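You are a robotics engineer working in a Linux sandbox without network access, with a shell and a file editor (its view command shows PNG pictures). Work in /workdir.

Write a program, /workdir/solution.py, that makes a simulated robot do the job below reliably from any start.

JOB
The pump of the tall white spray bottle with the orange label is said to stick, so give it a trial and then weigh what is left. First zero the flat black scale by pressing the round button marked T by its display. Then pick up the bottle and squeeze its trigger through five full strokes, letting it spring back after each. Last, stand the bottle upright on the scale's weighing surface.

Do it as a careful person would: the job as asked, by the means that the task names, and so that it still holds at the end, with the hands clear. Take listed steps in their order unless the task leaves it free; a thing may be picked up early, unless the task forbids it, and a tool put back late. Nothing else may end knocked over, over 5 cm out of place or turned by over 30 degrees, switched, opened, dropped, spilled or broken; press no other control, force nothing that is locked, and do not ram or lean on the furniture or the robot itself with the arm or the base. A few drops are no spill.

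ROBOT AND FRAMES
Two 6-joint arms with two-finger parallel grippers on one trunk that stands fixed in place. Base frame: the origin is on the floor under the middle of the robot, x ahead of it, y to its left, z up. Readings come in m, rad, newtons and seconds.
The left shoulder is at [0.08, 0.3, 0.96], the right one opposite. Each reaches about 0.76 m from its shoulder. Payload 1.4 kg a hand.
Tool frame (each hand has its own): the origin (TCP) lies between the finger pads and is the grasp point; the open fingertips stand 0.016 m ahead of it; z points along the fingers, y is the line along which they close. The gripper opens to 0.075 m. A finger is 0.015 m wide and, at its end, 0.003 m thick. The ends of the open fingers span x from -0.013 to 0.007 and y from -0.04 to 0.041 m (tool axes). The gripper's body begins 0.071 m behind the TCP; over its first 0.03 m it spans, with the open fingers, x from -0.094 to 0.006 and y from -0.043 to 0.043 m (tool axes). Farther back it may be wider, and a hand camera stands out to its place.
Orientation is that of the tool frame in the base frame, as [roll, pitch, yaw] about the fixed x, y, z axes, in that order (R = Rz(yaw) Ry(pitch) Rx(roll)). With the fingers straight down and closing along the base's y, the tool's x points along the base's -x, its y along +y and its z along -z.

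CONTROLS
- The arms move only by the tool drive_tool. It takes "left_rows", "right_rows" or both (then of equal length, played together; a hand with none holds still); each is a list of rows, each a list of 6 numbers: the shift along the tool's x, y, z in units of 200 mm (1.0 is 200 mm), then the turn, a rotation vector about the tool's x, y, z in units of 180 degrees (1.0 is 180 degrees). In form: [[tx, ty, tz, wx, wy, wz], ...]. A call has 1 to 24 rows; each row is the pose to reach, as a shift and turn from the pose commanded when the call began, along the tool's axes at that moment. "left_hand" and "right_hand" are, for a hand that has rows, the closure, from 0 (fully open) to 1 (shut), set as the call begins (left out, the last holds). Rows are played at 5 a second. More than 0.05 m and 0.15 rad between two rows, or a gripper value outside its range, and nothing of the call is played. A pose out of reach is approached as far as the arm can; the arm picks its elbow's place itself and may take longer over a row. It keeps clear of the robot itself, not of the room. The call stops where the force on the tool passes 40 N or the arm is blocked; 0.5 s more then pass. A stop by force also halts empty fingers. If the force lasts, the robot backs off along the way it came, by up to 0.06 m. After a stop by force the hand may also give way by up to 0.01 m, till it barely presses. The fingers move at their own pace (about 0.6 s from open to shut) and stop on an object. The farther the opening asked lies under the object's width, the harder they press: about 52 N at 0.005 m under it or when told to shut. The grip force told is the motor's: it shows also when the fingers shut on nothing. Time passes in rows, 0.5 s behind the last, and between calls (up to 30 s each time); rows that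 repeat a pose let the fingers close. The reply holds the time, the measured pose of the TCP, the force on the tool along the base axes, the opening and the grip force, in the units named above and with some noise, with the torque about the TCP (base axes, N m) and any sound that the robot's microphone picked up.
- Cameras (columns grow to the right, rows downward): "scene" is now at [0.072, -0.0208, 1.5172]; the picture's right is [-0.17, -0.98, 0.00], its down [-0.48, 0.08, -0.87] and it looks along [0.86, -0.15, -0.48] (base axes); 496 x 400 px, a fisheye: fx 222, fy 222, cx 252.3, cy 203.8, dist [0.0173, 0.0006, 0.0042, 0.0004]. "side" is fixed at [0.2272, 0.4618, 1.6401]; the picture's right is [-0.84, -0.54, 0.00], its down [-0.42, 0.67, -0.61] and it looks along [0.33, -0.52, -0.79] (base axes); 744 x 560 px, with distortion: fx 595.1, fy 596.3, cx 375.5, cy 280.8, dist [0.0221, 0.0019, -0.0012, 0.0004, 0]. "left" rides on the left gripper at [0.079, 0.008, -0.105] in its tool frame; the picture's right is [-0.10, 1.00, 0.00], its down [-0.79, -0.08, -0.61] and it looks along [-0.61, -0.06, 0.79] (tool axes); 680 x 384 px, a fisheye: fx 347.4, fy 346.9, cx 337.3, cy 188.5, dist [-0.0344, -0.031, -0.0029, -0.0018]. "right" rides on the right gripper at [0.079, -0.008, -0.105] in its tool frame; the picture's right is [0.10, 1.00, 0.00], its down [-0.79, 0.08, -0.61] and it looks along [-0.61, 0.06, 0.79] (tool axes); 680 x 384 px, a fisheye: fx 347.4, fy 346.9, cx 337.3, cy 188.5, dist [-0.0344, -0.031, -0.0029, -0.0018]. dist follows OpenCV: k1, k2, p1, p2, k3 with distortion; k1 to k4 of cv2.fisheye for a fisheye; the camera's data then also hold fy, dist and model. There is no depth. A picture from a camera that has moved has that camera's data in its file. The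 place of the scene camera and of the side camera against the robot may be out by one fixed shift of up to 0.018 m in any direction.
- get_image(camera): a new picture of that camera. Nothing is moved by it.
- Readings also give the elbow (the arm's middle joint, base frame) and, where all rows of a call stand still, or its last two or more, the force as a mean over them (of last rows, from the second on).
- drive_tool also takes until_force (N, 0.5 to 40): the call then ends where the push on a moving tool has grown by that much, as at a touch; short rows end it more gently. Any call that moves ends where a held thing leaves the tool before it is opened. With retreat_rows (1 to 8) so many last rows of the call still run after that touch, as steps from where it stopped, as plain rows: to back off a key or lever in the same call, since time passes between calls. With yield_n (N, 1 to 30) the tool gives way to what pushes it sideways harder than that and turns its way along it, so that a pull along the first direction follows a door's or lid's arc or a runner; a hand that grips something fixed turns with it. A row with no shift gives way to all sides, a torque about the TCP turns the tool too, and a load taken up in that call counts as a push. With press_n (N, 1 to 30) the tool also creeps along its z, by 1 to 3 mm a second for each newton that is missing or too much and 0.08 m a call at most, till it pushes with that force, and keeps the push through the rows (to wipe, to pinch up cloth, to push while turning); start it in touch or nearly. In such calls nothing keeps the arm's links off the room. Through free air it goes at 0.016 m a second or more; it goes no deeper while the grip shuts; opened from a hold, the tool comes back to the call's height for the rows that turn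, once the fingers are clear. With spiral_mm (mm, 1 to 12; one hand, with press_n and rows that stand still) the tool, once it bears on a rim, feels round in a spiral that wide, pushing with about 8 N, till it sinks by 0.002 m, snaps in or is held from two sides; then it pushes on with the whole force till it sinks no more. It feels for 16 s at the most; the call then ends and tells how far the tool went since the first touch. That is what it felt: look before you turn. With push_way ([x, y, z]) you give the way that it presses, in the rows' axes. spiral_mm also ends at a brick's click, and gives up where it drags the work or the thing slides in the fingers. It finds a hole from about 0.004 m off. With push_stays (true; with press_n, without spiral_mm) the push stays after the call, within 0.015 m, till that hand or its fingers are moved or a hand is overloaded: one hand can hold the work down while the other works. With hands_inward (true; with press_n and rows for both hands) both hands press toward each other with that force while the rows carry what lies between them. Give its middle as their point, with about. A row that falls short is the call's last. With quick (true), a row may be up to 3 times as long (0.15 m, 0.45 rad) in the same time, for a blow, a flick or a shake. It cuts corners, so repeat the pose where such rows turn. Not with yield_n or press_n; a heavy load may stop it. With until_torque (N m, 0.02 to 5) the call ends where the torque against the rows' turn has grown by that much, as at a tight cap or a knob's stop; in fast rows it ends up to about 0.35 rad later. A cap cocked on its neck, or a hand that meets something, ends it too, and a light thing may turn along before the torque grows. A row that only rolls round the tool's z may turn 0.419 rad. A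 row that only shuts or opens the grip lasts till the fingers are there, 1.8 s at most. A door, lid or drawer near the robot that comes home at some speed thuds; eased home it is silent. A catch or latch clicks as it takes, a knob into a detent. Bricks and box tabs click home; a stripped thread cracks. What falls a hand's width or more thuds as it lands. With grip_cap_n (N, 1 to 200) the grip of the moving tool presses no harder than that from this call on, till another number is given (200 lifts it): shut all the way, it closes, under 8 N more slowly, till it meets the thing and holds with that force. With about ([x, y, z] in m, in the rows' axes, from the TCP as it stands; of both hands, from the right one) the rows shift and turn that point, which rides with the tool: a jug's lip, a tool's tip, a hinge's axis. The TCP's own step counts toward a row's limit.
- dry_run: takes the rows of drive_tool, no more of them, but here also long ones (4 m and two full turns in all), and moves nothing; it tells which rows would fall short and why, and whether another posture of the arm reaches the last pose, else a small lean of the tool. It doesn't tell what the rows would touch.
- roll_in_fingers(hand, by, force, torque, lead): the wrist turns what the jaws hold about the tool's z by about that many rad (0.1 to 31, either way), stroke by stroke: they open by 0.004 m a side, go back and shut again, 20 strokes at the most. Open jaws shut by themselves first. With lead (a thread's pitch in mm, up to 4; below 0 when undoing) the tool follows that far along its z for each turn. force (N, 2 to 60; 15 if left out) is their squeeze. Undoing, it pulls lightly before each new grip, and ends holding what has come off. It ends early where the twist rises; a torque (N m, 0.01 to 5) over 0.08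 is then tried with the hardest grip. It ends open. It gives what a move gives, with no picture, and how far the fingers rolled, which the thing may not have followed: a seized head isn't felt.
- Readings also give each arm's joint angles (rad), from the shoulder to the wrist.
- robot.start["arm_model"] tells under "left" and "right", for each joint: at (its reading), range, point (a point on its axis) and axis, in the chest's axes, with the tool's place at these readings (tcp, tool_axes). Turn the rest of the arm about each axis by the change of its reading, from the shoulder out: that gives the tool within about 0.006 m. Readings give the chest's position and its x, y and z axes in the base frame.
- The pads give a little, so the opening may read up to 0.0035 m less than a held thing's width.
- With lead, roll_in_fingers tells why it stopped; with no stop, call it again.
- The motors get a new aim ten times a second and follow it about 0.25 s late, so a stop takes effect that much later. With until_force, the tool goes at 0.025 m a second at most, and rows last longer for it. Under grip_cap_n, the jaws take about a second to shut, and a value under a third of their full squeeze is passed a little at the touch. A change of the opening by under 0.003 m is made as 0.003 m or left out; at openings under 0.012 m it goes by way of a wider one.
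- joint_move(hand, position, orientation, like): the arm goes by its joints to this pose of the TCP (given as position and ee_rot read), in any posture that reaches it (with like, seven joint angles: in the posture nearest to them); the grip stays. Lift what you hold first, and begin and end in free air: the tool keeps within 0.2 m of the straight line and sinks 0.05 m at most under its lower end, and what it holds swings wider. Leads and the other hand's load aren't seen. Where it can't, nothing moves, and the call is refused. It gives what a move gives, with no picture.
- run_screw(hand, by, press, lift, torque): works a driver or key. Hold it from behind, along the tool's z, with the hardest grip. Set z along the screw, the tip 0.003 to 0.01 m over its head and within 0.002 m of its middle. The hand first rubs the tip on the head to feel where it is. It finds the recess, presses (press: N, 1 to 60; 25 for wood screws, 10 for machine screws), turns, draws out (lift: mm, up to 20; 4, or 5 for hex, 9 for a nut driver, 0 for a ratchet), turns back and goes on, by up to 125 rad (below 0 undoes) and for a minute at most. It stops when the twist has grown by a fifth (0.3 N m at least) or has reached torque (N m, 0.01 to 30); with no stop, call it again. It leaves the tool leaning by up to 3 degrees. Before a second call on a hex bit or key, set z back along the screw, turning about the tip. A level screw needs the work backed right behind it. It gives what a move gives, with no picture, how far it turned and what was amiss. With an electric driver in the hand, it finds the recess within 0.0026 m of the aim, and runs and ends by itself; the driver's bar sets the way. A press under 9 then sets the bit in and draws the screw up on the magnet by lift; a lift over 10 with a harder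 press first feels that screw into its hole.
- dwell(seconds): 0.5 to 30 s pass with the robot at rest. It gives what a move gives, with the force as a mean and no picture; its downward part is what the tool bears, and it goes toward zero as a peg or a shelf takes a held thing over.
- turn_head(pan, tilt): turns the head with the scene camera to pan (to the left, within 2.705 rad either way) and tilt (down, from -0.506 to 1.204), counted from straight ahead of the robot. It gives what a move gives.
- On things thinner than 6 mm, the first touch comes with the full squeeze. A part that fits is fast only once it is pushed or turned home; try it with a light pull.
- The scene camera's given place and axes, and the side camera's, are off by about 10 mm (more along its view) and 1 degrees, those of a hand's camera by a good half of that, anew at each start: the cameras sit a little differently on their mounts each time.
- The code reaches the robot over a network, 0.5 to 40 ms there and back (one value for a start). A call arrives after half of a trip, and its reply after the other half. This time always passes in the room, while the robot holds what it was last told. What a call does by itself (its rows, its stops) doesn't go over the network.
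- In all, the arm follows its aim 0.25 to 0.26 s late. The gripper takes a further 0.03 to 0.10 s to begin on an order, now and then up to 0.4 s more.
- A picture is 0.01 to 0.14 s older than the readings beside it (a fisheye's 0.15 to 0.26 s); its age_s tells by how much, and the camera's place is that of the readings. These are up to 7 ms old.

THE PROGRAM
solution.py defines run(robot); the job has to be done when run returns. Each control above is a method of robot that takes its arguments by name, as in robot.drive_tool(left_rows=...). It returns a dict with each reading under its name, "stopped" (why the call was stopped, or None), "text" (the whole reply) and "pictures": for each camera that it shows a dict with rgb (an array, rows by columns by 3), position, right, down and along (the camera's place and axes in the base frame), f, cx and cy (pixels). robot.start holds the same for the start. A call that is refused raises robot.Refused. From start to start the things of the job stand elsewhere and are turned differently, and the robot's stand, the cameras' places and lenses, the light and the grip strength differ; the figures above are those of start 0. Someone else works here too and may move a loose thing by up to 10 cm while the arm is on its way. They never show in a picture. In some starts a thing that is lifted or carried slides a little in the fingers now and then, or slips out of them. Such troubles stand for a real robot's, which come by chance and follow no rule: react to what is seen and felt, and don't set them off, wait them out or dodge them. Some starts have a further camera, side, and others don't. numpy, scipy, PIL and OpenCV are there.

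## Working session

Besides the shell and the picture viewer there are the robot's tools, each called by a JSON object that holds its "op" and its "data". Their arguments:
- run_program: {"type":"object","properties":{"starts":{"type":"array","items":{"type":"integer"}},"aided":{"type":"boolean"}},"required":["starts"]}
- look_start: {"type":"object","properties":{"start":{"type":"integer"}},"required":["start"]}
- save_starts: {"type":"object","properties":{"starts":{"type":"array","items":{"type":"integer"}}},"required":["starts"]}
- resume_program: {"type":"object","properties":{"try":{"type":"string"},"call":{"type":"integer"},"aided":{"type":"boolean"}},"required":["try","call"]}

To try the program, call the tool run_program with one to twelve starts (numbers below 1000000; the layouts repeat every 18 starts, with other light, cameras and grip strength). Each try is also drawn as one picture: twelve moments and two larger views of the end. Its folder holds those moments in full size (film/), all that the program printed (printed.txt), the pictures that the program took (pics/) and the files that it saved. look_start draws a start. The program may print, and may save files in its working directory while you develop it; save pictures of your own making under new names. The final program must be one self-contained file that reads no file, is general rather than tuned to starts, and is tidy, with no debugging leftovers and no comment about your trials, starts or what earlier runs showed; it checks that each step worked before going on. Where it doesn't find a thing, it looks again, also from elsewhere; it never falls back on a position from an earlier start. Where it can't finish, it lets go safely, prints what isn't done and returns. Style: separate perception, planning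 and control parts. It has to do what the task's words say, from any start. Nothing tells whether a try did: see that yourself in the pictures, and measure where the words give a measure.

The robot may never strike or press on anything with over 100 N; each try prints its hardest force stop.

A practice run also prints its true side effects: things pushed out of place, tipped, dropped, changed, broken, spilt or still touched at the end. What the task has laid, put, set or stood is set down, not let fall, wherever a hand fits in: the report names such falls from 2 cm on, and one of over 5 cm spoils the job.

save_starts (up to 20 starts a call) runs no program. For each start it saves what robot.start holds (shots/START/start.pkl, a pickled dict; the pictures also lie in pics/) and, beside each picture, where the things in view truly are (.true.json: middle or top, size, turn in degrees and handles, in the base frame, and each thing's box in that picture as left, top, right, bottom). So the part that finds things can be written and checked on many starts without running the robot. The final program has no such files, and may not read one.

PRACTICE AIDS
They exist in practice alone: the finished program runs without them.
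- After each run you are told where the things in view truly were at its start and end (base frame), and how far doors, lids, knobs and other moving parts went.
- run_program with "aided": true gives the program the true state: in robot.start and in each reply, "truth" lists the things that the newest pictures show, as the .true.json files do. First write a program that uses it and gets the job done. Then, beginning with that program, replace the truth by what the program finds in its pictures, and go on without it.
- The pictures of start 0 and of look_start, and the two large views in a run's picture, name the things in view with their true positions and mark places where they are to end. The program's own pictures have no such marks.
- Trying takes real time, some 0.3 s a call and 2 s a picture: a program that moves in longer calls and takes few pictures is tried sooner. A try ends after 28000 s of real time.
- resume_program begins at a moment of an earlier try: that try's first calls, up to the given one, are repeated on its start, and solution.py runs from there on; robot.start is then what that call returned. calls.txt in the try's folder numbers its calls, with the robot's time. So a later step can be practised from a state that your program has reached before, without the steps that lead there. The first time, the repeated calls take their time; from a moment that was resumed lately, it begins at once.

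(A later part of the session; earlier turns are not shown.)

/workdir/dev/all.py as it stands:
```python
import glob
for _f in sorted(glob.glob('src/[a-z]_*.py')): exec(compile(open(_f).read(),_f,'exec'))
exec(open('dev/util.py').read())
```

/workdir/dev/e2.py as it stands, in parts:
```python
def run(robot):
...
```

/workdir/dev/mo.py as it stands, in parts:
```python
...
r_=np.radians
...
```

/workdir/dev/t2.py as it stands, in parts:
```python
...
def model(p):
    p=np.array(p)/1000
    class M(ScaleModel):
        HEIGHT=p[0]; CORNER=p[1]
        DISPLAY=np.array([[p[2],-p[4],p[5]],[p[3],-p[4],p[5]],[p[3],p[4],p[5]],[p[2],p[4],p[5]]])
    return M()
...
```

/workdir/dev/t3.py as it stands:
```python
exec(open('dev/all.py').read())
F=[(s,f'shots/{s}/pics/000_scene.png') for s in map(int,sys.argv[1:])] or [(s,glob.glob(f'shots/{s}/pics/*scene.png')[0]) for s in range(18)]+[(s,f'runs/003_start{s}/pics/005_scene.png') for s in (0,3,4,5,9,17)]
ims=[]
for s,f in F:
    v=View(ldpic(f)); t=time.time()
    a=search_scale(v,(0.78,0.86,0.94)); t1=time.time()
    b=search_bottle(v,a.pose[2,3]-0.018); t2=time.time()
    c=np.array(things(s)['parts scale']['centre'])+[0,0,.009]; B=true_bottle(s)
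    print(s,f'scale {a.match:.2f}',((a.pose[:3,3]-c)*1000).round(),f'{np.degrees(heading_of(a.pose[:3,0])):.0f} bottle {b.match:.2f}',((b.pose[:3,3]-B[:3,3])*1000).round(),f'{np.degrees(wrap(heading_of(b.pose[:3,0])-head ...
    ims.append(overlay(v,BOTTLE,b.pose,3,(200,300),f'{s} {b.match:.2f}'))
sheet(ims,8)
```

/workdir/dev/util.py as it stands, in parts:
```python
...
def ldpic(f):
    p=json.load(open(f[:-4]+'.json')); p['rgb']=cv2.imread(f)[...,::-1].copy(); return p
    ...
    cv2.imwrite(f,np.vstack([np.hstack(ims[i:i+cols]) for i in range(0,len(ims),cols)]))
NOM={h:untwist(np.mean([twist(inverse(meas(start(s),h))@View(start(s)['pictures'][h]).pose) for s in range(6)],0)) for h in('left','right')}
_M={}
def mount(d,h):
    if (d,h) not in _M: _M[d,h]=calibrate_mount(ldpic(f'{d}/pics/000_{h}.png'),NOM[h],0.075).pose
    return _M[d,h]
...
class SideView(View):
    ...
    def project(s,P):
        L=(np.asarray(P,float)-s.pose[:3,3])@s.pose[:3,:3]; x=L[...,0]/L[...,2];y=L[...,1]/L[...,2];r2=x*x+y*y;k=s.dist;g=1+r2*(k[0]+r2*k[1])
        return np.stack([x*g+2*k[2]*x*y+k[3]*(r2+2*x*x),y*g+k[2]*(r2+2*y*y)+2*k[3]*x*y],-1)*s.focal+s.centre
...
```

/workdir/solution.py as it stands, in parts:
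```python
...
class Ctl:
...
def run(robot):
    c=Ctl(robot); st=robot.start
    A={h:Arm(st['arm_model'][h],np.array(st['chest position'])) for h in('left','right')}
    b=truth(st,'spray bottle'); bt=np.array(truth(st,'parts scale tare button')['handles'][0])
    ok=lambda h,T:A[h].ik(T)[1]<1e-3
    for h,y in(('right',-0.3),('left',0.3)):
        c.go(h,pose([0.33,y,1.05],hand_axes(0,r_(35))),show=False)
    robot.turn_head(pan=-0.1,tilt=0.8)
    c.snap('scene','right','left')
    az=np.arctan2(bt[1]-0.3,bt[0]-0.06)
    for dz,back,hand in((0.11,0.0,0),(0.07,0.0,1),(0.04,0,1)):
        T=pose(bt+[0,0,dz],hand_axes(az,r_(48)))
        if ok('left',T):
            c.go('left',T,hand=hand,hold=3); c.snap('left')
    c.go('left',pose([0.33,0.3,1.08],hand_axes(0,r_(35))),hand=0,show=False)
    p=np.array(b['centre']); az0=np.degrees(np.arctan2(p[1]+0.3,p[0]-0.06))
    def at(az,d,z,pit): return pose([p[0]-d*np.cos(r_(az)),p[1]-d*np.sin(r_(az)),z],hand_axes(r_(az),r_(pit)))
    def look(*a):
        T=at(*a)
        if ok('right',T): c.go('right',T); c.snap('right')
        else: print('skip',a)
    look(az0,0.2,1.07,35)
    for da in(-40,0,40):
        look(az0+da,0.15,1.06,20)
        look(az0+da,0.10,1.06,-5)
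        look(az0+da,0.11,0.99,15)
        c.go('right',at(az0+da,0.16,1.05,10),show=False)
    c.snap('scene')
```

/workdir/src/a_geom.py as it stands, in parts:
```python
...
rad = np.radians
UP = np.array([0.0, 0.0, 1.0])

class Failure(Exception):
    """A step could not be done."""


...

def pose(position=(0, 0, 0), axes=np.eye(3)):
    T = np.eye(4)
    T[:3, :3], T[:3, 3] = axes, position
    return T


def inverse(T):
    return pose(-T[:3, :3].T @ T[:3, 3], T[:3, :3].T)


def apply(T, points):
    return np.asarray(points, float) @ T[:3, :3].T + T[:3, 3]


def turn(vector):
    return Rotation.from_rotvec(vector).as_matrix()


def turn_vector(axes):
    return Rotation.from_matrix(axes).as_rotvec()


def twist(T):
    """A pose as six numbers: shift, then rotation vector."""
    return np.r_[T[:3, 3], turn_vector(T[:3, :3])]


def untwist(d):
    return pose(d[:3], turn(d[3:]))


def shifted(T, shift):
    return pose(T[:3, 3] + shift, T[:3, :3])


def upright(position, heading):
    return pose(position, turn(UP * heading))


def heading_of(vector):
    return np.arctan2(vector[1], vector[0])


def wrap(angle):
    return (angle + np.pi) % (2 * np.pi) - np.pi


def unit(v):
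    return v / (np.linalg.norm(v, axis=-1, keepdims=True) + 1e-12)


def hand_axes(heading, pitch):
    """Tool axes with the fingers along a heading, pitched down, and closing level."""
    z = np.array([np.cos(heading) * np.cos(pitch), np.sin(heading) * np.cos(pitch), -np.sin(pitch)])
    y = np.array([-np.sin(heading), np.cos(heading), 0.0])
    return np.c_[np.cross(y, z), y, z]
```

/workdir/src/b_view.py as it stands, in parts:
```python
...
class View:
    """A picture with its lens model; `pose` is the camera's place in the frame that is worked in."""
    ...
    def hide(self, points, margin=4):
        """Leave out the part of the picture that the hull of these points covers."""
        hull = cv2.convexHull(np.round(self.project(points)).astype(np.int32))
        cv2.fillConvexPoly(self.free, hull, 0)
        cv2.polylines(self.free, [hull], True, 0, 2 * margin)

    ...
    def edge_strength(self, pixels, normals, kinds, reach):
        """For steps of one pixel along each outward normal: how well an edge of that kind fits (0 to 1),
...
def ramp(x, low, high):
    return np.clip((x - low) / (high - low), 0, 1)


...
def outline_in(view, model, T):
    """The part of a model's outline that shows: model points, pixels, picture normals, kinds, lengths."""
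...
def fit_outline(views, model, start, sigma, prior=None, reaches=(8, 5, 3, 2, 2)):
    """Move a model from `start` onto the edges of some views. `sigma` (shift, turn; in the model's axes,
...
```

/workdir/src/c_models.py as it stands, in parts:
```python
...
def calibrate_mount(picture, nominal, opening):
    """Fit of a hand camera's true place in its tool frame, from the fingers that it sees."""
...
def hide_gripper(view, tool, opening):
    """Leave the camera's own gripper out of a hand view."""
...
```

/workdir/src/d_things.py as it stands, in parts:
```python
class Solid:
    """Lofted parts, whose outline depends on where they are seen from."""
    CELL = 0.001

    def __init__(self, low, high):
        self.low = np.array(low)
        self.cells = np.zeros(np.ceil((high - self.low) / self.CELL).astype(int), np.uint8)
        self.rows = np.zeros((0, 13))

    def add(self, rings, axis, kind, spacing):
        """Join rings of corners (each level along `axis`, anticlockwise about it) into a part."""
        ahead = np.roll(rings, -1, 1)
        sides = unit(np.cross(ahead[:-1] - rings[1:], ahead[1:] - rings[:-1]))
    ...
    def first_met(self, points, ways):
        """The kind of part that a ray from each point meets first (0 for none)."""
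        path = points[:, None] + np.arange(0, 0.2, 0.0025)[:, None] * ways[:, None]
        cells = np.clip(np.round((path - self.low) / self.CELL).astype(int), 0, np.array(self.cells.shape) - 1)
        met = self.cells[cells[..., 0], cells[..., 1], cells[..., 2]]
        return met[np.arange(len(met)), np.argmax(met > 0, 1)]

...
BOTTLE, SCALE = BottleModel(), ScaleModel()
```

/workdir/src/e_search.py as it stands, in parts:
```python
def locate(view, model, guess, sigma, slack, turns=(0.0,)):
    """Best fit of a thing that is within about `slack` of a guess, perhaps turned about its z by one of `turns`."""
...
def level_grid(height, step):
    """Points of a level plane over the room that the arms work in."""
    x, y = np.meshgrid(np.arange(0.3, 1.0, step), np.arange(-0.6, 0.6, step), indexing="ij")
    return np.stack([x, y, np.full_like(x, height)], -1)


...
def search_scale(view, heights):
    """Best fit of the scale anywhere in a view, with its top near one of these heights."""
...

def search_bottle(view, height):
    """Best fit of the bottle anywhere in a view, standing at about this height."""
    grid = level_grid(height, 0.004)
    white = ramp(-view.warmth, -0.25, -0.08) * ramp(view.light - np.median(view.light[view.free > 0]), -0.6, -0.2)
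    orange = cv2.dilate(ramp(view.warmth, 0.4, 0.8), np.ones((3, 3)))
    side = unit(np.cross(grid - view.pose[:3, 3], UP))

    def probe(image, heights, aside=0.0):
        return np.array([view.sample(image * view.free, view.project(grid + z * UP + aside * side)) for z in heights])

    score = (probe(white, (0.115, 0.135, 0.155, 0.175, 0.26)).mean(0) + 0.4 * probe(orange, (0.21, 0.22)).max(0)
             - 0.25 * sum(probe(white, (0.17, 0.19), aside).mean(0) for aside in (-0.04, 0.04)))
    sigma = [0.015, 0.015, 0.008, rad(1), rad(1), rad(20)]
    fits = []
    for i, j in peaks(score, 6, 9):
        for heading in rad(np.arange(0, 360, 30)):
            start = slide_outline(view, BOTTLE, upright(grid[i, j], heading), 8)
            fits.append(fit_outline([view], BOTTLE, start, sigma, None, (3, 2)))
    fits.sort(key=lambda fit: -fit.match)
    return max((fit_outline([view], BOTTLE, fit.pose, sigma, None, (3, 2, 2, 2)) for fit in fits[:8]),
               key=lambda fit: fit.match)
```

View /workdir/v/b.png

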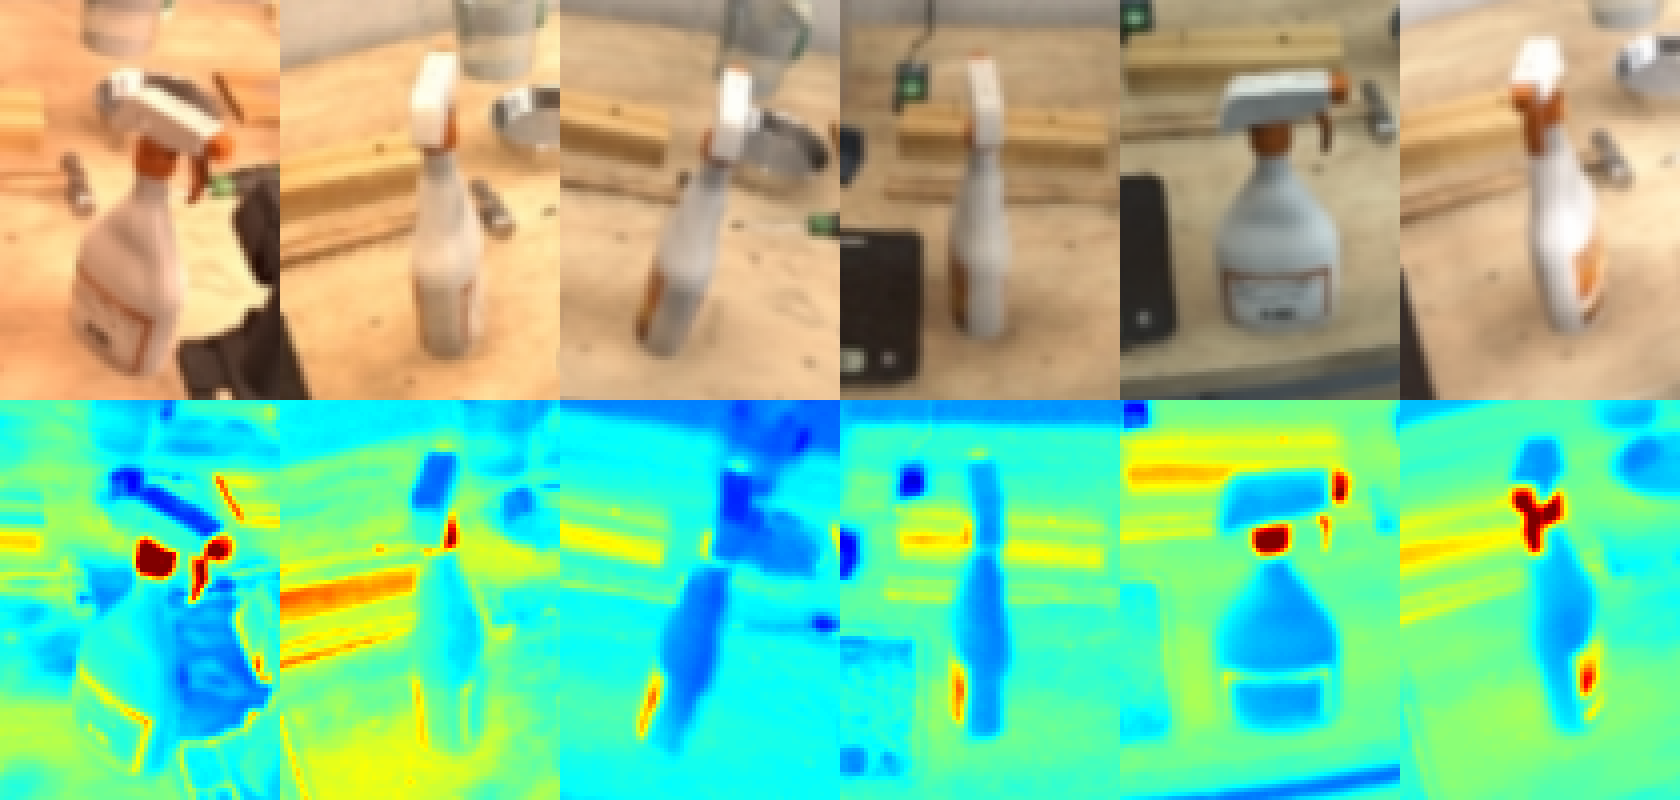

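```bash
cd /workdir && python3 - <<'E'
s=open('src/e_search.py').read()
s=s[:s.index('def search_bottle')]+'''def edge_maps(view, kinds, sectors):
    """For each kind of edge and each way outward: how well such an edge fits at or beside each pixel."""
    rows, columns = view.light.shape
    pixels = np.indices((columns, rows)).T.reshape(-1, 2).astype(np.float32)
    maps = np.zeros((max(kinds) + 1, sectors, rows, columns), np.float32)
    for sector in range(sectors):
        angle = 2 * np.pi * sector / sectors
        normals = np.broadcast_to(np.float32([np.cos(angle), np.sin(angle)]), pixels.shape)
        for kind in kinds:
            strength = np.concatenate([view.edge_strength(part, normals[:len(part)], np.full(len(part), kind), 0)[0]
                                       for part in np.array_split(pixels, 10)])
            maps[kind, sector] = strength.reshape(rows, columns)
    return maps


def search_bottle(view, height, rests=(np.eye(4),)):
    """Best fit of the bottle anywhere in a view, resting in one of these ways on a top of about this height."""
    sectors, cell = 12, 0.1
    maps = edge_maps(view, (ORANGE, WHITE), sectors)
    maps[ORANGE] *= 2
    maps[WHITE] -= 0.6 * np.roll(maps[WHITE], sectors // 4, 0)
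    shifts = np.mgrid[-cell / 2:cell / 2:0.004, -cell / 2:cell / 2:0.004, 0:1].reshape(3, -1).T
    seeds = []
    for centre in level_grid(height, cell).reshape(-1, 3) + [cell / 2, cell / 2, 0]:
        for rest in rests:
            for heading in rad(np.arange(0, 360, 30)):
                T = upright(centre, heading) @ rest
                points, pixels, across, kinds, lengths = outline_in(view, BOTTLE, T)
                if lengths.sum() < 60:
                    continue
                pick = np.searchsorted(np.cumsum(lengths), (np.arange(80) + 0.5) / 80 * lengths.sum())
                slopes = np.array([view.project(apply(T, points[pick]) + 0.01 * way) - pixels[pick] for way in np.eye(3)])
                moved = np.round(pixels[pick] + np.tensordot(shifts / 0.01, slopes, 1)).astype(int)
                sector = np.round(heading_of(across[pick].T) * sectors / (2 * np.pi)).astype(int) % sectors
                score = maps[kinds[pick], sector, np.clip(moved[..., 1], 0, maps.shape[2] - 1),
                             np.clip(moved[..., 0], 0, maps.shape[3] - 1)].mean(1)
                seeds.append((score.max(), shifted(T, shifts[np.argmax(score)])))
    seeds.sort(key=lambda seed: -seed[0])
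    sigma = [0.015, 0.015, 0.008, rad(1), rad(1), rad(20)]
    F=[fit_outline([view], BOTTLE, T, sigma, None, (3, 3, 2, 2, 2)) for _, T in seeds[:30]]
    b=max(F, key=lambda fit: fit.match)
    far=lambda T:np.linalg.norm(T[:3,3]-b.pose[:3,3])>0.08
    print(f'   seed {seeds[0][0]:.2f} other {max(s for s,T in seeds if far(T)):.2f}', 'rival match',max([round(f.match,2) for f in F if far(f.pose)]+[0]), 'flip',max([round(f.match,2) for f in F if not far(f.pose) and f.pose[:3,0]@b.pose[:3,0]<0.5]+[0]),end=' ')
    return b
'''
open('src/e_search.py','w').write(s)
E
python3 dev/t3.py
```

```text
   seed 0.56 other 0.31 rival match 0.16 flip 0.31 0 scale 0.79 [  4. -11.  -7.] 0 bottle 0.43 [ 5. -9. -6.] 3  0.6 6.9
   seed 0.75 other 0.28 rival match 0.18 flip 0.29 1 scale 0.76 [ 2. 21. -3.] 1 bottle 0.46 [ 1. 16. -1.] -2  0.6 6.6
   seed 0.54 other 0.28 rival match 0.19 flip 0.29 2 scale 0.81 [ 22. -13.  -5.] -1 bottle 0.39 [ 34. -18.  -5.] -2  0.6 6.7
   seed 0.44 other 0.27 rival match 0.22 flip 0.31 3 scale 0.74 [ 7. -4.  3.] -1 bottle 0.37 [-9. -3.  5.] -2  0.6 6.6
   seed 0.66 other 0.27 rival match 0.17 flip 0.27 4 scale 0.84 [-10.   3. -23.] 0 bottle 0.41 [ -8.   0. -23.] 1  0.6 6.6
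   seed 0.44 other 0.29 rival match 0.21 flip 0.28 5 scale 0.73 [ 16.   6. -13.] 1 bottle 0.44 [ 14.   4. -11.] 0  0.5 6.5
   seed 0.35 other 0.27 rival match 0.16 flip 0.22 6 scale 0.81 [ -2. -11.  -7.] -0 bottle 0.28 [-10. -13.  -5.] -1  0.6 6.4
   seed 0.29 other 0.28 rival match 0.2 flip 0.29 7 scale 0.81 [ 6. 22. -7.] -0 bottle 0.34 [ 0. 21. -7.] -1  0.5 6.0
   seed 0.41 other 0.25 rival match 0.24 flip 0.28 8 scale 0.74 [-0. 29. 10.] 0 bottle 0.37 [ 4. 25.  9.] -0  0.5 6.0
   seed 0.58 other 0.31 rival match 0.17 flip 0.32 9 scale 0.81 [ 24.  17. -14.] 1 bottle 0.50 [19. 13. -6.] 2  0.5 5.5
   seed 0.65 other 0.27 rival match 0.16 flip 0.31 10 scale 0.73 [15.  4.  2.] -1 bottle 0.47 [6. 3. 4.] -0  0.5 5.8
   seed 0.47 other 0.30 rival match 0.2 flip 0.26 11 scale 0.78 [15.  7. -5.] -1 bottle 0.37 [12.  5. -5.] 1  0.5 5.7
   seed 0.29 other 0.29 rival match 0.2 flip 0.28 12 scale 0.77 [ -5.   6. -16.] -0 bottle 0.33 [ -4.   3. -16.] 0  0.5 5.7
   seed 0.69 other 0.30 rival match 0.19 flip 0.35 13 scale 0.81 [ -7.  24. -11.] 0 bottle 0.49 [-8. 19. -9.] -1  0.5 5.7
   seed 0.54 other 0.29 rival match 0.19 flip 0.31 14 scale 0.81 [ 29. -13.   4.] 0 bottle 0.38 [ 30. -16.   3.] -1  0.6 6.7
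   seed 0.68 other 0.29 rival match 0.18 flip 0.26 15 scale 0.74 [-11. -16. -22.] -0 bottle 0.41 [ -6. -20. -19.] 4  0.6 7.0
   seed 0.55 other 0.28 rival match 0.2 flip 0.33 16 scale 0.73 [ -6. -13. -23.] -0 bottle 0.42 [ -4. -15. -22.] -0  0.6 6.9
   seed 0.34 other 0.26 rival match 0.17 flip 0.27 17 scale 0.76 [13.  4. -9.] -0 bottle 0.33 [11.  3. -8.] -1  0.6 6.8
   seed 0.60 other 0.26 rival match 0.16 flip 0.31 0 scale 0.80 [ 4. -8. -7.] 0 bottle 0.43 [ 3. -7. -5.] 4  0.6 6.8
   seed 0.41 other 0.27 rival match 0.18 flip 0.29 3 scale 0.74 [7. 4. 3.] -0 bottle 0.36 [-8.  5.  4.] -1  0.6 6.8
   seed 0.61 other 0.32 rival match 0.18 flip 0.3 4 scale 0.85 [ -7.   3. -21.] 0 bottle 0.41 [ -6.   1. -20.] 0  0.6 6.8
   seed 0.40 other 0.31 rival match 0.23 flip 0.26 5 scale 0.76 [ 13.   4. -17.] -0 bottle 0.42 [  6.   4. -15.] -0  0.6 6.8
   seed 0.58 other 0.30 rival match 0.18 flip 0.34 9 scale 0.83 [ 23.  24. -17.] 1 bottle 0.53 [ 17.  19. -10.] 1  0.6 6.7
   seed 0.37 other 0.24 rival match 0.15 flip 0.27 17 scale 0.79 [ 13.   2. -13.] -0 bottle 0.33 [ 11.   1. -12.] -1  0.6 6.7
```

```bash
cd /workdir && python3 - <<'E'
exec(open('dev/all.py').read())
v=View(ldpic('shots/7/pics/000_scene.png'))
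t=time.time(); edge_maps(v,(ORANGE,WHITE),12); print(time.time()-t)
import cProfile,pstats
cProfile.run('search_bottle(v,0.853)','/tmp/p'); pstats.Stats('/tmp/p').sort_stats('tottime').print_stats(6)
E
```

```text
1.0084493160247803
   seed 0.29 other 0.28 rival match 0.21 flip 0.29 Fri Jan  1 02:08:51 2027    /tmp/p

         701613 function calls in 7.397 seconds

   Ordered by: internal time
   List reduced from 203 to 6 due to restriction <6>

   ncalls  tottime  percall  cumtime  percall filename:lineno(function)
     3474    3.005    0.001    4.035    0.001 src/d_things.py:34(first_met)
        1    0.518    0.518    7.396    7.396 src/e_search.py:69(search_bottle)
     2718    0.486    0.000    0.486    0.000 {remap}
    23706    0.453    0.000    0.453    0.000 {method 'reduce' of 'numpy.ufunc' objects}
      390    0.365    0.001    1.117    0.003 src/b_view.py:56(edge_strength)
```

```bash
cd /workdir && python3 - <<'E'
s=open('src/d_things.py').read()
s=s.replace('''        path = points[:, None] + np.arange(0, 0.2, 0.0025)[:, None] * ways[:, None]
        cells = np.clip(np.round((path - self.low) / self.CELL).astype(int), 0, np.array(self.cells.shape) - 1)
        met = self.cells[cells[..., 0], cells[..., 1], cells[..., 2]]
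        return met''','''        starts = ((points - self.low) / self.CELL + 0.5).astype(np.float32)
        met = self.cells[tuple(np.clip((starts[:, i, None] + ways[:, i, None].astype(np.float32) * self.STEPS)
                                       .astype(np.int16), 0, size - 1) for i, size in enumerate(self.cells.shape))]
        return met''').replace('''    CELL = 0.001
''','''    CELL = 0.001
    STEPS = np.r_[0:30:2.5, 30:90:4, 90:200:8].astype(np.float32)     # cells along a ray
''')
open('src/d_things.py','w').write(s)
s=open('src/e_search.py').read()
s=s[:s.index('    F=[fit_outline')]+'''    fits = sorted((fit_outline([view], BOTTLE, T, sigma, None, (3, 3, 2, 2, 2)) for _, T in seeds[:60]),
                  key=lambda fit: -fit.match)
    places = []
    for fit in fits:
        if all(np.linalg.norm(fit.pose[:3, 3] - other.pose[:3, 3]) > 0.06 for other in places):
            places.append(fit)
    return places
'''
s=s.replace('"""Best fit of the bottle anywhere in a view, resting in one of these ways on a top of about this height."""','"""Likely places of the bottle in a view, best first, resting in one of these ways on a top of this height."""')
s=s.replace('''    maps[WHITE] -= 0.6 * np.roll(maps[WHITE], sectors // 4, 0)
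''','''    maps[WHITE] -= 0.6 * np.roll(maps[WHITE], sectors // 4, 0)
    maps[0] = -maps[WHITE].max(0) - 2 * ramp(view.warmth, 0.25, 0.5)
    blank = np.array([(0, 0, z) for z in np.linspace(0.115, 0.17, 12)])
''').replace('''                slopes = np.array([view.project(apply(T, points[pick]) + 0.01 * way) - pixels[pick] for way in np.eye(3)])
                moved = np.round(pixels[pick] + np.tensordot(shifts / 0.01, slopes, 1)).astype(int)
                sector = np.round(heading_of(across[pick].T) * sectors / (2 * np.pi)).astype(int) % sectors
                score = maps[kinds[pick], sector, np.clip(moved[..., 1], 0, maps.shape[2] - 1),
''','''                sector = np.round(heading_of(across[pick].T) * sectors / (2 * np.pi)).astype(int) % sectors
                kinds, sector = (np.pad(a, (0, len(blank))) for a in (kinds[pick], sector))
                points = apply(T, np.vstack([points[pick], blank]))
                pixels = view.project(points)
                slopes = np.array([view.project(points + 0.01 * way) - pixels for way in np.eye(3)]) / 0.01
                moved = np.round(pixels + np.tensordot(shifts, slopes, 1)).astype(int)
                score = maps[kinds, sector, np.clip(moved[..., 1], 0, maps.shape[2] - 1),
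''')
s=s.replace("    return places","    print(f'seed {seeds[0][0]:.2f}', max(round(float(s),2) for s,T in seeds if np.linalg.norm(T[:3,3]-places[0].pose[:3,3])>0.08),[round(float(p.match),2) for p in places[:3]],end=' ') #DBG\n    return places")
open('src/e_search.py','w').write(s)
E
sed -i 's/-0.018); t2/-0.018)[0]; t2/' dev/t3.py; python3 dev/t3.py 3 4 5 6 7 8 12 17
```

```text
seed 0.35 0.19 [0.37, 0.21, 0.18] 3 scale 0.74 [ 7. -4.  3.] -1 bottle 0.37 [-7. -4.  3.] -2  0.6 4.2
seed 0.54 0.19 [0.41, 0.17, 0.17] 4 scale 0.84 [-10.   3. -23.] 0 bottle 0.41 [ -8.   0. -23.] 1  0.6 3.5
seed 0.35 0.22 [0.45, 0.21, 0.21] 5 scale 0.73 [ 16.   6. -13.] 1 bottle 0.45 [ 13.   4. -10.] 0  0.6 4.1
seed 0.27 0.2 [0.28, 0.18, 0.17] 6 scale 0.81 [ -2. -11.  -7.] -0 bottle 0.28 [-10. -13.  -4.] -1  0.5 3.7
seed 0.21 0.21 [0.4, 0.35, 0.2] 7 scale 0.81 [ 6. 22. -7.] -0 bottle 0.40 [-275.  639.   -7.] -174  0.6 3.9
seed 0.32 0.2 [0.37, 0.25, 0.2] 8 scale 0.74 [-0. 29. 10.] 0 bottle 0.37 [ 2. 26. 11.] -0  0.6 3.8
seed 0.23 0.23 [0.33, 0.2, 0.2] 12 scale 0.77 [ -5.   6. -16.] -0 bottle 0.33 [ -4.   3. -16.] 0  0.5 3.3
seed 0.25 0.2 [0.33, 0.2, 0.19] 17 scale 0.76 [13.  4. -9.] -0 bottle 0.33 [11.  3. -8.] -1  0.6 3.9
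```

```bash
cd /workdir
cat > src/f_plan.py <<'E'
# ======================================================================== planning

class Arm:
    """Kinematics of one arm, in the base frame."""
    ELBOW = 2

    def __init__(self, model, chest):
        self.used = [i for i, axis in enumerate(model["axis"]) if np.linalg.norm(axis) > 0.5]
        self.at, self.limits = np.array(model["at"])[self.used], np.array(model["range"])[self.used]
        self.points = apply(chest, np.array(model["point"])[self.used])
        self.axes = unit(np.array(model["axis"])[self.used]) @ chest[:3, :3].T
        self.tool = chest @ pose(model["tcp"], Rotation.from_matrix(np.transpose(model["tool_axes"])).as_matrix())
        self.shoulder = self.points[1]
        upper, fore = np.diff(self.points[1:4], axis=0)
        self.straight = self.at[self.ELBOW] - np.arccos(unit(upper) @ unit(fore))

    def forward(self, angles):
        """The tool's pose, and a point on each joint and its axis."""
        T, points, axes = np.eye(4), [], []
        for point, axis, R in zip(self.points, self.axes, turn(self.axes * (angles - self.at)[:, None])):
            points.append(apply(T, point))
            axes.append(T[:3, :3] @ axis)
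            T = T @ pose(point - R @ point, R)
        return T @ self.tool, np.array(points), np.array(axes)

    def ease(self, target):
        """How easily a pose is reached: the least leeway of the joints in rad, below 0 if it is out of reach."""
        angles = self.at
        for _ in range(25):
            T, points, axes = self.forward(angles)
            error = np.r_[target[:3, 3] - T[:3, 3], 0.2 * turn_vector(target[:3, :3] @ T[:3, :3].T)]
            if np.linalg.norm(error) < 5e-4:
                return min(np.min(abs(self.limits - angles[:, None])), 0.5 * (angles[self.ELBOW] - self.straight))
            J = np.r_[np.cross(axes, T[:3, 3] - points).T, 0.2 * axes.T]
            step = np.linalg.solve(J.T @ J + 1e-4 * np.eye(6), J.T @ error)
            angles = np.clip(angles + step * min(1, 0.5 / abs(step).max()), *self.limits.T)
        return -np.linalg.norm(error)

    def heading_to(self, point):
        return heading_of(point - self.shoulder)


# Balls that cover a hand with shut fingers: x, y, z in the tool frame, and radius.
HAND_BALLS = np.array([(0, 0, 4, 14), (-15, 0, -22, 27), (-18, -38, -62, 30), (-18, 38, -62, 30), (-68, -38, -62, 30),
                       (-68, 38, -62, 30), (-44, 0, -110, 50), (-60, 0, -170, 60), (-44, 0, -240, 50),
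                       (30, 0, -105, 22), (82, 0, -108, 28)]) / 1000
FINGERTIP = np.array([0.005, 0, 0.015])
WIDEST = 0.075


def backed(tool, distance):
    return tool @ pose((0, 0, -distance))


def clearance(tool, bottle):
    """Gap between a hand and the bottle."""
    surface = apply(bottle, BOTTLE.solid.rows[::20, :3])
    gaps = np.linalg.norm(apply(tool, HAND_BALLS[:, :3])[:, None] - surface, axis=2)
    return np.min(gaps - HAND_BALLS[:, 3:])


class Grasp:
    """A level grasp in the bottle's frame: where, from which side, the opening before it and the width held."""

    def __init__(self, point, heading, opening, width, skews, pitch=0.0, skew=0.0):
        self.point, self.heading, self.opening, self.width = np.array(point), heading, opening, width
        self.skews, self.pitch, self.skew = skews, pitch, skew
        self.tool = pose(point, hand_axes(heading + skew, pitch))

    def variants(self):
        return [Grasp(self.point, self.heading, self.opening, self.width, (), rad(pitch), rad(skew))
                for skew in self.skews for pitch in (0, -10)]


HEAD_REAR = Grasp((-0.005, 0, 0.255), 0.0, WIDEST, 0.022, (0, -10, 10, -20, 20))
HEAD_FRONT = Grasp((0.015, 0, 0.256), np.pi, WIDEST, 0.022, (0, -10, 10, -20, 20))
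NECK_RIGHT = Grasp((0, -0.004, 0.190), np.pi / 2, 0.050, 0.027, (0, -12, 12))
NECK_LEFT = Grasp((0, 0.004, 0.190), -np.pi / 2, 0.050, 0.027, (0, -12, 12))
TRIGGER_PINCH = Grasp((0.015, -0.005, 0.197), np.pi / 2, WIDEST, 0.052, (0,))


def pressing_pose(scale, heading, pitch, height=0.0):
    """The tool with its fingertip this high over the T button; `heading` counts from the scale's x."""
    axes = hand_axes(heading, pitch)
    return scale @ pose(SCALE.BUTTON + height * UP - axes @ FINGERTIP, axes)


def plan_press(arm, scale, bottle):
    """Merit, heading and pitch of the best way to put this arm's fingertip on the T button."""
    natural = arm.heading_to(apply(scale, SCALE.BUTTON)) - heading_of(scale[:3, 0])
    ways = []
    for aside in range(-30, 31, 10):
        for pitch in (50, 45, 40, 36):
            way = natural + rad(aside), rad(pitch)
            gap = min(clearance(pressing_pose(scale, *way, height), bottle) for height in (0, 0.06))
            merit = min(arm.ease(pressing_pose(scale, *way)) / 0.3, (gap - 0.01) / 0.04, 1)
            ways.append((merit - 0.002 * abs(aside) - 0.006 * (50 - pitch), *way))
    return max(ways)


def viewing_pose(point, heading, distance=0.2):
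    """The tool where its camera shows all that stands around a point of the bench."""
    return pose(point + 0.21 * UP - distance * hand_axes(heading, 0)[:, 2], hand_axes(heading, rad(35)))


def between(a, b, step, angle):
    """Poses from one pose to another in steps no longer than these, setting off and arriving gently."""
    d = twist(inverse(a) @ b)
    count = max(1, int(np.ceil(1.5 * max(np.linalg.norm(d[:3]) / step, np.linalg.norm(d[3:]) / angle))))
    return [a @ untwist(d * s * s * (3 - 2 * s)) for s in np.arange(1, count + 1) / count]


def around(a, b, centre):
    """Way points from one tool pose to another that keep their distance from an upright axis."""
    first, last = a[:3, 3] - centre, b[:3, 3] - centre
    sweep = wrap(heading_of(last) - heading_of(first))
    back = upright(centre, -sweep) @ pose(-centre) @ b
    count = int(abs(sweep) / rad(25)) + 1
    return [upright(centre, s * sweep) @ pose(-centre) @ a @ untwist(s * twist(inverse(a) @ back))
            for s in np.arange(1, count + 1) / count]
E
cat > src/g_control.py <<'E'
# ======================================================================== control

class Rig:
    """The robot with its newest readings."""

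    def __init__(self, robot):
        self.robot, self.readings = robot, robot.start
        self.left, self.right = self.hands = Hand(self, "left"), Hand(self, "right")

    def look(self):
        """A view from the head, with the robot's arms left out."""
        view = View(self.robot.get_image(camera="scene")["pictures"]["scene"])
        for hand in self.hands:
            hand.hide_from(view)
        return view

    def face(self, point):
        way = point - self.robot.start["pictures"]["scene"]["position"]
        self.readings = self.robot.turn_head(pan=float(heading_of(way)), tilt=float(np.arcsin(-unit(way)[2])))


class Hand:
    """One arm with its gripper and camera. Poses are those that this arm's readings give."""
    FREE, CAREFUL, FINE = (0.04, 0.13), (0.02, 0.08), (0.008, 0.04)     # longest step of a row: m, rad

    def __init__(self, rig, name):
        self.rig, self.name = rig, name
        start = rig.readings
        self.arm = Arm(start["arm_model"][name], pose(start["chest position"], np.transpose(start["chest axes"])))
        self.nominal = inverse(self.pose) @ View(start["pictures"][name]).pose
        self.mount = calibrate_mount(start["pictures"][name], self.nominal, self.opening)
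        self.rest = pose(self.arm.shoulder + [0.25, 0, 0.09], hand_axes(0, rad(35)))

    def reading(self, key):
        return self.rig.readings[f"{self.name}_{key}"]

    @property
    def pose(self):
        return pose(self.reading("position"), Rotation.from_euler("xyz", self.reading("ee_rot")).as_matrix())

    @property
    def opening(self):
        return self.reading("opening")

    def picture(self):
        return self.rig.robot.get_image(camera=self.name)["pictures"][self.name]

    def calibrate(self):
        fit = calibrate_mount(self.picture(), self.nominal, self.opening)
        self.mount = max(self.mount, fit, key=lambda mount: mount.match)

    def look(self):
        """A view from this hand, with its own fingers left out."""
        view = View(self.picture())
        tool = view.pose @ inverse(self.nominal)
        view.pose = tool @ self.mount.pose
        hide_gripper(view, tool, self.opening)
        return view

    def hide_from(self, view):
        joints = self.arm.forward(np.array(self.reading("joint angles"))[self.arm.used])[1]
        ball = unit(np.mgrid[-1:2, -1:2, -1:2].reshape(3, -1).T)
        for middle, radius in zip(apply(self.pose, HAND_BALLS[:, :3]), HAND_BALLS[:, 3]):
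            view.hide(middle + (radius + 0.005) * ball, 1)
        for a, b in zip(joints[1:3], joints[2:4]):
            view.hide(np.vstack([a + 0.055 * ball, b + 0.055 * ball]), 1)

    def play(self, poses, opening=None, **options):
        """Drive through poses; returns why the arm was stopped, or None."""
        origin = self.pose
        if opening is not None:
            options[f"{self.name}_hand"] = float(np.clip(1 - opening / WIDEST, 0, 1))
        for first in range(0, len(poses), 24):
            part = poses[first:first + 24]
            rows = [(twist(inverse(origin) @ T) / np.repeat([0.2, np.pi], 3)).tolist() for T in part]
            self.rig.readings = self.rig.robot.drive_tool(**{f"{self.name}_rows": rows}, **options)
            log('play', self.name, target=part[-1], got=self.pose, rows=len(rows), options=options)  #DBG
            if self.rig.readings["stopped"]:
                return self.rig.readings["stopped"]
            origin = part[-1]
        return None

    def move(self, *targets, pace=FREE, opening=None):
        poses = [self.pose]
        for target in targets:
            poses += between(poses[-1], target, *pace)
        stop = self.play(poses[1:] + poses[-1:], opening)
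        if stop:
            raise Setback(f"the {self.name} arm was stopped: {stop}")

    def settle(self, target, within=0.002, pace=CAREFUL):
        """Move to a pose, and make up for what the soft joints fall short."""
        for _ in range(4):
            error = twist(inverse(self.pose) @ target)
            if np.linalg.norm(error[:3]) < within and np.linalg.norm(error[3:]) < rad(1) + 5 * within:
                return
            self.move(target, pace=pace)

    def grip(self, opening, **options):
        self.play([self.pose] * 3, opening, **options)
E
python3 - <<'E'
s=open('src/a_geom.py').read()
s=s.replace('''class Failure(Exception):
    """A step could not be done."""
''','''class Setback(Exception):
    """A step did not work out; it may be tried again."""
''')
open('src/a_geom.py','w').write(s)
E
cat > dev/dbg.py <<'E'
import pickle as _pk, time as _tm
_LOG=[]; _F=open('log.txt','w'); _NP=[0]
np.set_printoptions(precision=4,suppress=True,linewidth=200)
def say(*a): print(*a,file=_F,flush=True)
def mm(v): return '['+' '.join(f'{1000*x:.1f}' for x in v)+']'
def dg(v): return '['+' '.join(f'{np.degrees(x):.1f}' for x in np.atleast_1d(v))+']'
def log(kind,name,**k):
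    if kind=='play':
        r=_R.last; e=k['got'][:3,3]-k['target'][:3,3]; o={a:b for a,b in k['options'].items()}
        say(f"  #{_R.n} t={r['t']:.1f} {name[0]} n={k['rows']} p={mm(k['got'][:3,3])} e={mm(e)} {dg(turn_vector(k['got'][:3,:3]@k['target'][:3,:3].T))} F={r[name+'_ft_force']} o={1000*r[name+'_opening']:.1f} g={r[name+'_grip_force']} {o or ''} {r['stopped'] or ''}",[l for l in r['text'].split('\n') if 'sound' in l.lower() or 'hear' in l.lower()] or '')
def shot(view,model,fit,txt=''):
    z=1.5; im=cv2.resize(np.clip(view.rgb,0,255).astype(np.uint8)[...,::-1],None,fx=z,fy=z,interpolation=cv2.INTER_CUBIC)
    pts,px,ac,k,l=outline_in(view,model,fit.pose)
    col={1:(0,255,0),2:(255,0,255),3:(255,255,0),4:(0,200,0)}
    for p,kk in zip(px,k): cv2.circle(im,tuple(np.round(((p+.5)*z-.5)*8).astype(int)),7,col[kk],-1,cv2.LINE_AA,3)
    if im.shape[1]>900: im=im[::-1,::-1].copy()
    t=f'#{_R.n} {txt} {fit.match:.2f}'; cv2.putText(im,t,(3,18),0,0.6,(0,0,0),4); cv2.putText(im,t,(3,18),0,0.6,(0,255,255),1)
    cv2.imwrite(f'fit_{_R.n:03d}_{txt.split(" ")[0]}.jpg',im,[cv2.IMWRITE_JPEG_QUALITY,85])
    T=fit.pose; say(f"  #{_R.n} SEE {txt} match={fit.match:.2f} sup={fit.support:.0f} pivot={mm(apply(T,model.pivot))} up={dg(T[:2,2])} head={dg(heading_of(T[:3,0]))}")
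class _Spy:
    def __init__(s,robot): s.r=robot; s.start=robot.start; s.Refused=robot.Refused; s.n=0; s.last=robot.start; s.all=[]
    def __getattr__(s,k):
        f=getattr(s.r,k)
        def g(**a):
            s.n+=1; rep=f(**a)
            if 't' in rep: s.last=rep
            s.all.append((k,a,{x:y for x,y in rep.items() if x!='pictures'}))
            return rep
        return g
_run=run
def run(robot):
    global _R
    _R=_Spy(robot); t=_tm.process_time()
    try: _run(_R)
    finally:
        _pk.dump(_R.all,open('calls.pkl','wb')); print(f'calls {_R.n} t={_R.last["t"]:.0f} cpu={_tm.process_time()-t:.0f}')
E
cat > dev/build.sh <<'E'
#!/bin/bash
# build.sh [final | extra-file]
cd /workdir
python3 - "$@" <<'P'
import sys,glob
a=sys.argv[1:]
parts=[open(f).read().strip('\n') for f in sorted(glob.glob('src/[a-z]_*.py'))]
s='\n\n\n'.join(parts)+'\n'
if a and a[0]=='final': s=''.join(l for l in s.splitlines(True) if '#DBG' not in l)
else: s+='\n'+''.join(open(f).read() for f in a)+'\n'+open('dev/dbg.py').read()
compile(s,'solution.py','exec'); open('solution.py','w').write(s)
P
E
chmod +x dev/build.sh
sed -i '/print(f.seed/d' src/e_search.py
cat > dev/e3.py <<'E'
def level(T): return upright(T[:3,3],heading_of(T[:3,0]))
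def run(robot):
    rig=Rig(robot); L,R=rig.hands
    for h in rig.hands: h.move(h.rest)
    for h in rig.hands: h.calibrate()
    rig.face(np.array([0.65,-0.05,0.9]))
    v=rig.look(); s=search_scale(v,(0.78,0.86,0.94)); shot(v,SCALE,s,'scale')
    b=search_bottle(v,s.pose[2,3]-0.018)[0]; shot(v,BOTTLE,b,'bottle')
    S,B=level(s.pose),level(b.pose)
    m,*way=plan_press(L.arm,S,B); say('press',m,dg(way))
    sig=[0.02]*3+[rad(3)]*3
    T=pressing_pose(S,*way,0.06); T=shifted(T,-0.05*unit(T[:3,2]*[1,1,0]))
    L.move(T,opening=0); L.settle(T,0.01)
    for hgt,slack in((0.03,0.04),(0.012,0.015),(0.008,0.006),(None,0.004)):
        v=L.look(); f=locate(v,SCALE,S,sig,slack); shot(v,SCALE,f,'scale'); S=f.pose
        say('tip',mm(apply(inverse(S)@L.pose,FINGERTIP)-SCALE.BUTTON))
        if hgt: L.settle(pressing_pose(S,*way,hgt),0.002)
    def seen():
        v=L.look(); f=locate(v,SCALE,S,sig,0.005); shot(v,SCALE,f,'scale')
        say('tip',mm(apply(inverse(f.pose)@L.pose,FINGERTIP)-SCALE.BUTTON))
    down=(L.pose[:3,:3].T@-S[:3,2]).tolist()
    for n in (5,12):
        L.play([L.pose]*12,press_n=n,push_way=down); say(rig.readings['text'][-300:]); seen()
    L.move(shifted(L.pose,0.04*UP),pace=Hand.CAREFUL); seen()
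    L.move(shifted(L.pose,[-0.05,0,0.05]),L.rest,opening=WIDEST)
    # right: grasp
    sigb=[0.02]*3+[rad(3),rad(3),rad(10)]
    R.move(viewing_pose(B[:3,3],R.arm.heading_to(B[:3,3])))
    v=R.look(); f=locate(v,BOTTLE,B,sigb,0.04,rad(np.arange(0,360,45))); shot(v,BOTTLE,f,'survey'); B=f.pose
    opts=[(min(R.arm.ease(B@g.tool),0.3)-0.2*abs(g.skew)-0.1*abs(g.pitch),g) for G in(HEAD_REAR,HEAD_FRONT,NECK_LEFT,NECK_RIGHT) for g in G.variants()]
    m,g=max(opts,key=lambda o:o[0]); say('grasp',m,dg([g.heading,g.skew,g.pitch]))
    R.move(*around(R.pose,backed(B@g.tool,0.12),B[:3,3]),opening=g.opening)
    for d,slack in((0.055,0.025),(0.02,0.012),(0,0.006),(None,0.005)):
        v=R.look(); f=locate(v,BOTTLE,B,sigb,slack); shot(v,BOTTLE,f,'bottle'); B=f.pose
        say('tcp in bottle',mm((inverse(B)@R.pose)[:3,3]),dg(turn_vector((inverse(B@g.tool)@R.pose)[:3,:3])))
        if d is not None: R.settle(backed(B@g.tool,d))
    def held():
        nonlocal G
        v=R.look(); f=locate(v,BOTTLE,R.pose@G,sigb,0.008); shot(v,BOTTLE,f,'held'); G=inverse(R.pose)@f.pose
        say('tcp in bottle',mm(inverse(G)[:3,3]),dg(turn_vector((inverse(g.tool)@inverse(G))[:3,:3])))
    G=inverse(R.pose)@B
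    R.grip(0,grip_cap_n=30); R.grip(0); held(); z0=R.pose
    R.settle(shifted(z0,0.04*UP),0.004); held(); robot.get_image(camera='side') if 'side' in robot.start['pictures'] else 0
    R.settle(shifted(z0,0.015*UP),0.003)
    for k in range(12): R.move(shifted(R.pose,-0.002*UP))
    held()
    R.grip(g.opening); R.move(backed(R.pose,0.1),pace=Hand.CAREFUL)
    v=R.look(); f=locate(v,BOTTLE,B,sigb,0.02); shot(v,BOTTLE,f,'after')
E
dev/build.sh dev/e3.py
```

```text
(no output)
```

{"op": "run_program", "data": {"starts": [0,7]}}

```text
start 0: the program ran to its end; ended at 74 s after 65 calls; force stops 0; side effects: none; picture: runs/004_start0/film.png
truly, at the start (base frame, m): parts scale tare button middle [0.579, 0.045, 0.879], slid to -0.0 (shut 0.0, open 0.002); spray bottle middle [0.587, -0.079, 0.995], turned 82.0 degrees; spray bottle trigger middle [0.582, -0.116, 1.085], turned to -0.0 degrees (shut 0.0, open 20.0); parts scale pan top [0.683, 0.1, 0.878], turned -90.0 degrees; big nut middle [0.6, 0.48, 0.864], turned -50.0 degrees; parts scale middle [0.665, 0.1, 0.869], turned -90.0 degrees; long bolt middle [0.641, 0.531, 0.865], turned 20.0 degrees; big nut middle [0.692, 0.505, 0.864], turned -70.0 degrees; big nut middle [0.71, 0.485, 0.864], turned -90.0 degrees; long bolt middle [0.697, 0.568, 0.865], turned -138.0 degrees; right workbench drawer middle [0.779, -0.369, 0.735], slid to 0.0 (shut 0.0, open 0.544); wire brush middle [0.806, 0.27, 0.88], turned -88.0 degrees; long bolt middle [0.748, 0.518, 0.865], turned -98.0 degrees; left workbench drawer middle [0.779, 0.369, 0.735], slid to 0.0 (shut 0.0, open 0.544); vice jaw middle [0.535, 0.7, 0.93], slid to 0.0 (shut 0.0, open 0.08); cross screwdriver middle [0.825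, -0.38, 0.875], turned 98.0 degrees
truly, at the end (base frame, m): parts scale tare button middle [0.579, 0.045, 0.879], slid to -0.0 (shut 0.0, open 0.002); spray bottle middle [0.597, -0.062, 0.995], turned 69.0 degrees; spray bottle trigger middle [0.584, -0.097, 1.085], turned to -0.0 degrees (shut 0.0, open 20.0); parts scale pan top [0.683, 0.1, 0.878], turned -90.0 degrees; parts scale middle [0.665, 0.1, 0.869], turned -90.0 degrees; big nut middle [0.6, 0.48, 0.864], turned -50.0 degrees; hammer middle [0.848, -0.09, 0.876], turned -93.0 degrees; long bolt middle [0.641, 0.531, 0.865], turned 20.0 degrees
truly, parts that move: parts scale tare button slides from 0 (shut) to 2 (open) mm: -0 at the start, -0 to -0 on the way, -0 at the end; spray bottle trigger turns from 0 (shut) to 20 (open) degrees: -0 at the start, -0 to -0 on the way, -0 at the end; right workbench drawer slides from 0 (shut) to 544 (open) mm: 0 at the start, 0 to 0 on the way, 0 at the end; left workbench drawer slides from 0 (shut) to 544 (open) mm: 0 at the start, 0 to 0 on the way, 0 at the end; vice jaw slides from 0 (shut) to 80 (open) mm: 0 at the start, 0 to 0 on the way, 0 at the end; bracket bolt turns from 0 (shut) to 200 (open) degrees: 0 at the start, 0 to 0 on the way, 0 at the end; started nail slides from 0 (shut) to 24 (open) mm: 0 at the start, 0 to 0 on the way, 0 at the end; started screw turns from 0 (shut) to 1656 (open) degrees: 0 at the start, 0 to 0 on the way, 0 at the end
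calls 65 t=74 cpu=7

start 7: the program ran to its end; ended at 69 s after 60 calls; force stops 0; side effects: none; picture: runs/004_start7/film.png
truly, at the start (base frame, m): parts scale tare button middle [0.579, -0.005, 0.879], slid to -0.0 (shut 0.0, open 0.002); spray bottle middle [0.643, -0.144, 0.995], turned 175.0 degrees; spray bottle trigger middle [0.68, -0.148, 1.085], turned to -0.0 degrees (shut 0.0, open 20.0); parts scale pan top [0.683, 0.05, 0.878], turned -90.0 degrees; big nut middle [0.6, 0.43, 0.864], turned -50.0 degrees; long bolt middle [0.641, 0.481, 0.865], turned 20.0 degrees; big nut middle [0.692, 0.455, 0.864], turned -70.0 degrees; big nut middle [0.71, 0.435, 0.864], turned -90.0 degrees; vice screw bar middle [0.46, 0.65, 0.906], turned to 0.0 degrees (shut 0.0, open 200.0); parts scale middle [0.665, 0.05, 0.869], turned -90.0 degrees; long bolt middle [0.697, 0.518, 0.865], turned -138.0 degrees; vice jaw middle [0.535, 0.65, 0.93], slid to 0.0 (shut 0.0, open 0.08); long bolt middle [0.748, 0.468, 0.865], turned -98.0 degrees; left workbench drawer middle [0.779, 0.319, 0.735], slid to 0.0 (shut 0.0, open 0.544); right workbench drawer middle [0.779, -0.419, 0.735], slid to 0.0 (shut 0.0, open 0.544); wire brush middle [0.806, 0.22, 0.88], turned -88.0 degrees
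truly, at the end (base frame, m): parts scale tare button middle [0.579, -0.005, 0.879], slid to -0.0 (shut 0.0, open 0.002); spray bottle middle [0.643, -0.144, 0.995], turned 175.0 degrees; spray bottle trigger middle [0.68, -0.148, 1.085], turned to -0.0 degrees (shut 0.0, open 20.0); parts scale pan top [0.683, 0.05, 0.878], turned -90.0 degrees; big nut middle [0.6, 0.43, 0.864], turned -50.0 degrees; long bolt middle [0.641, 0.481, 0.865], turned 20.0 degrees; vice jaw middle [0.535, 0.65, 0.93], slid to 0.0 (shut 0.0, open 0.08); big nut middle [0.692, 0.455, 0.864], turned -70.0 degrees
truly, parts that move: parts scale tare button slides from 0 (shut) to 2 (open) mm: -0 at the start, -0 to 2 on the way, -0 at the end; spray bottle trigger turns from 0 (shut) to 20 (open) degrees: -0 at the start, -0 to -0 on the way, -0 at the end; vice screw bar turns from 0 (shut) to 200 (open) degrees: 0 at the start, 0 to 0 on the way, 0 at the end; vice jaw slides from 0 (shut) to 80 (open) mm: 0 at the start, 0 to 0 on the way, 0 at the end; left workbench drawer slides from 0 (shut) to 544 (open) mm: 0 at the start, 0 to 0 on the way, 0 at the end; right workbench drawer slides from 0 (shut) to 544 (open) mm: 0 at the start, 0 to 0 on the way, 0 at the end; bracket bolt turns from 0 (shut) to 200 (open) degrees: 0 at the start, 0 to 0 on the way, 0 at the end; started nail slides from 0 (shut) to 24 (open) mm: 0 at the start, 0 to 0 on the way, 0 at the end
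calls 60 t=69 cpu=7
```

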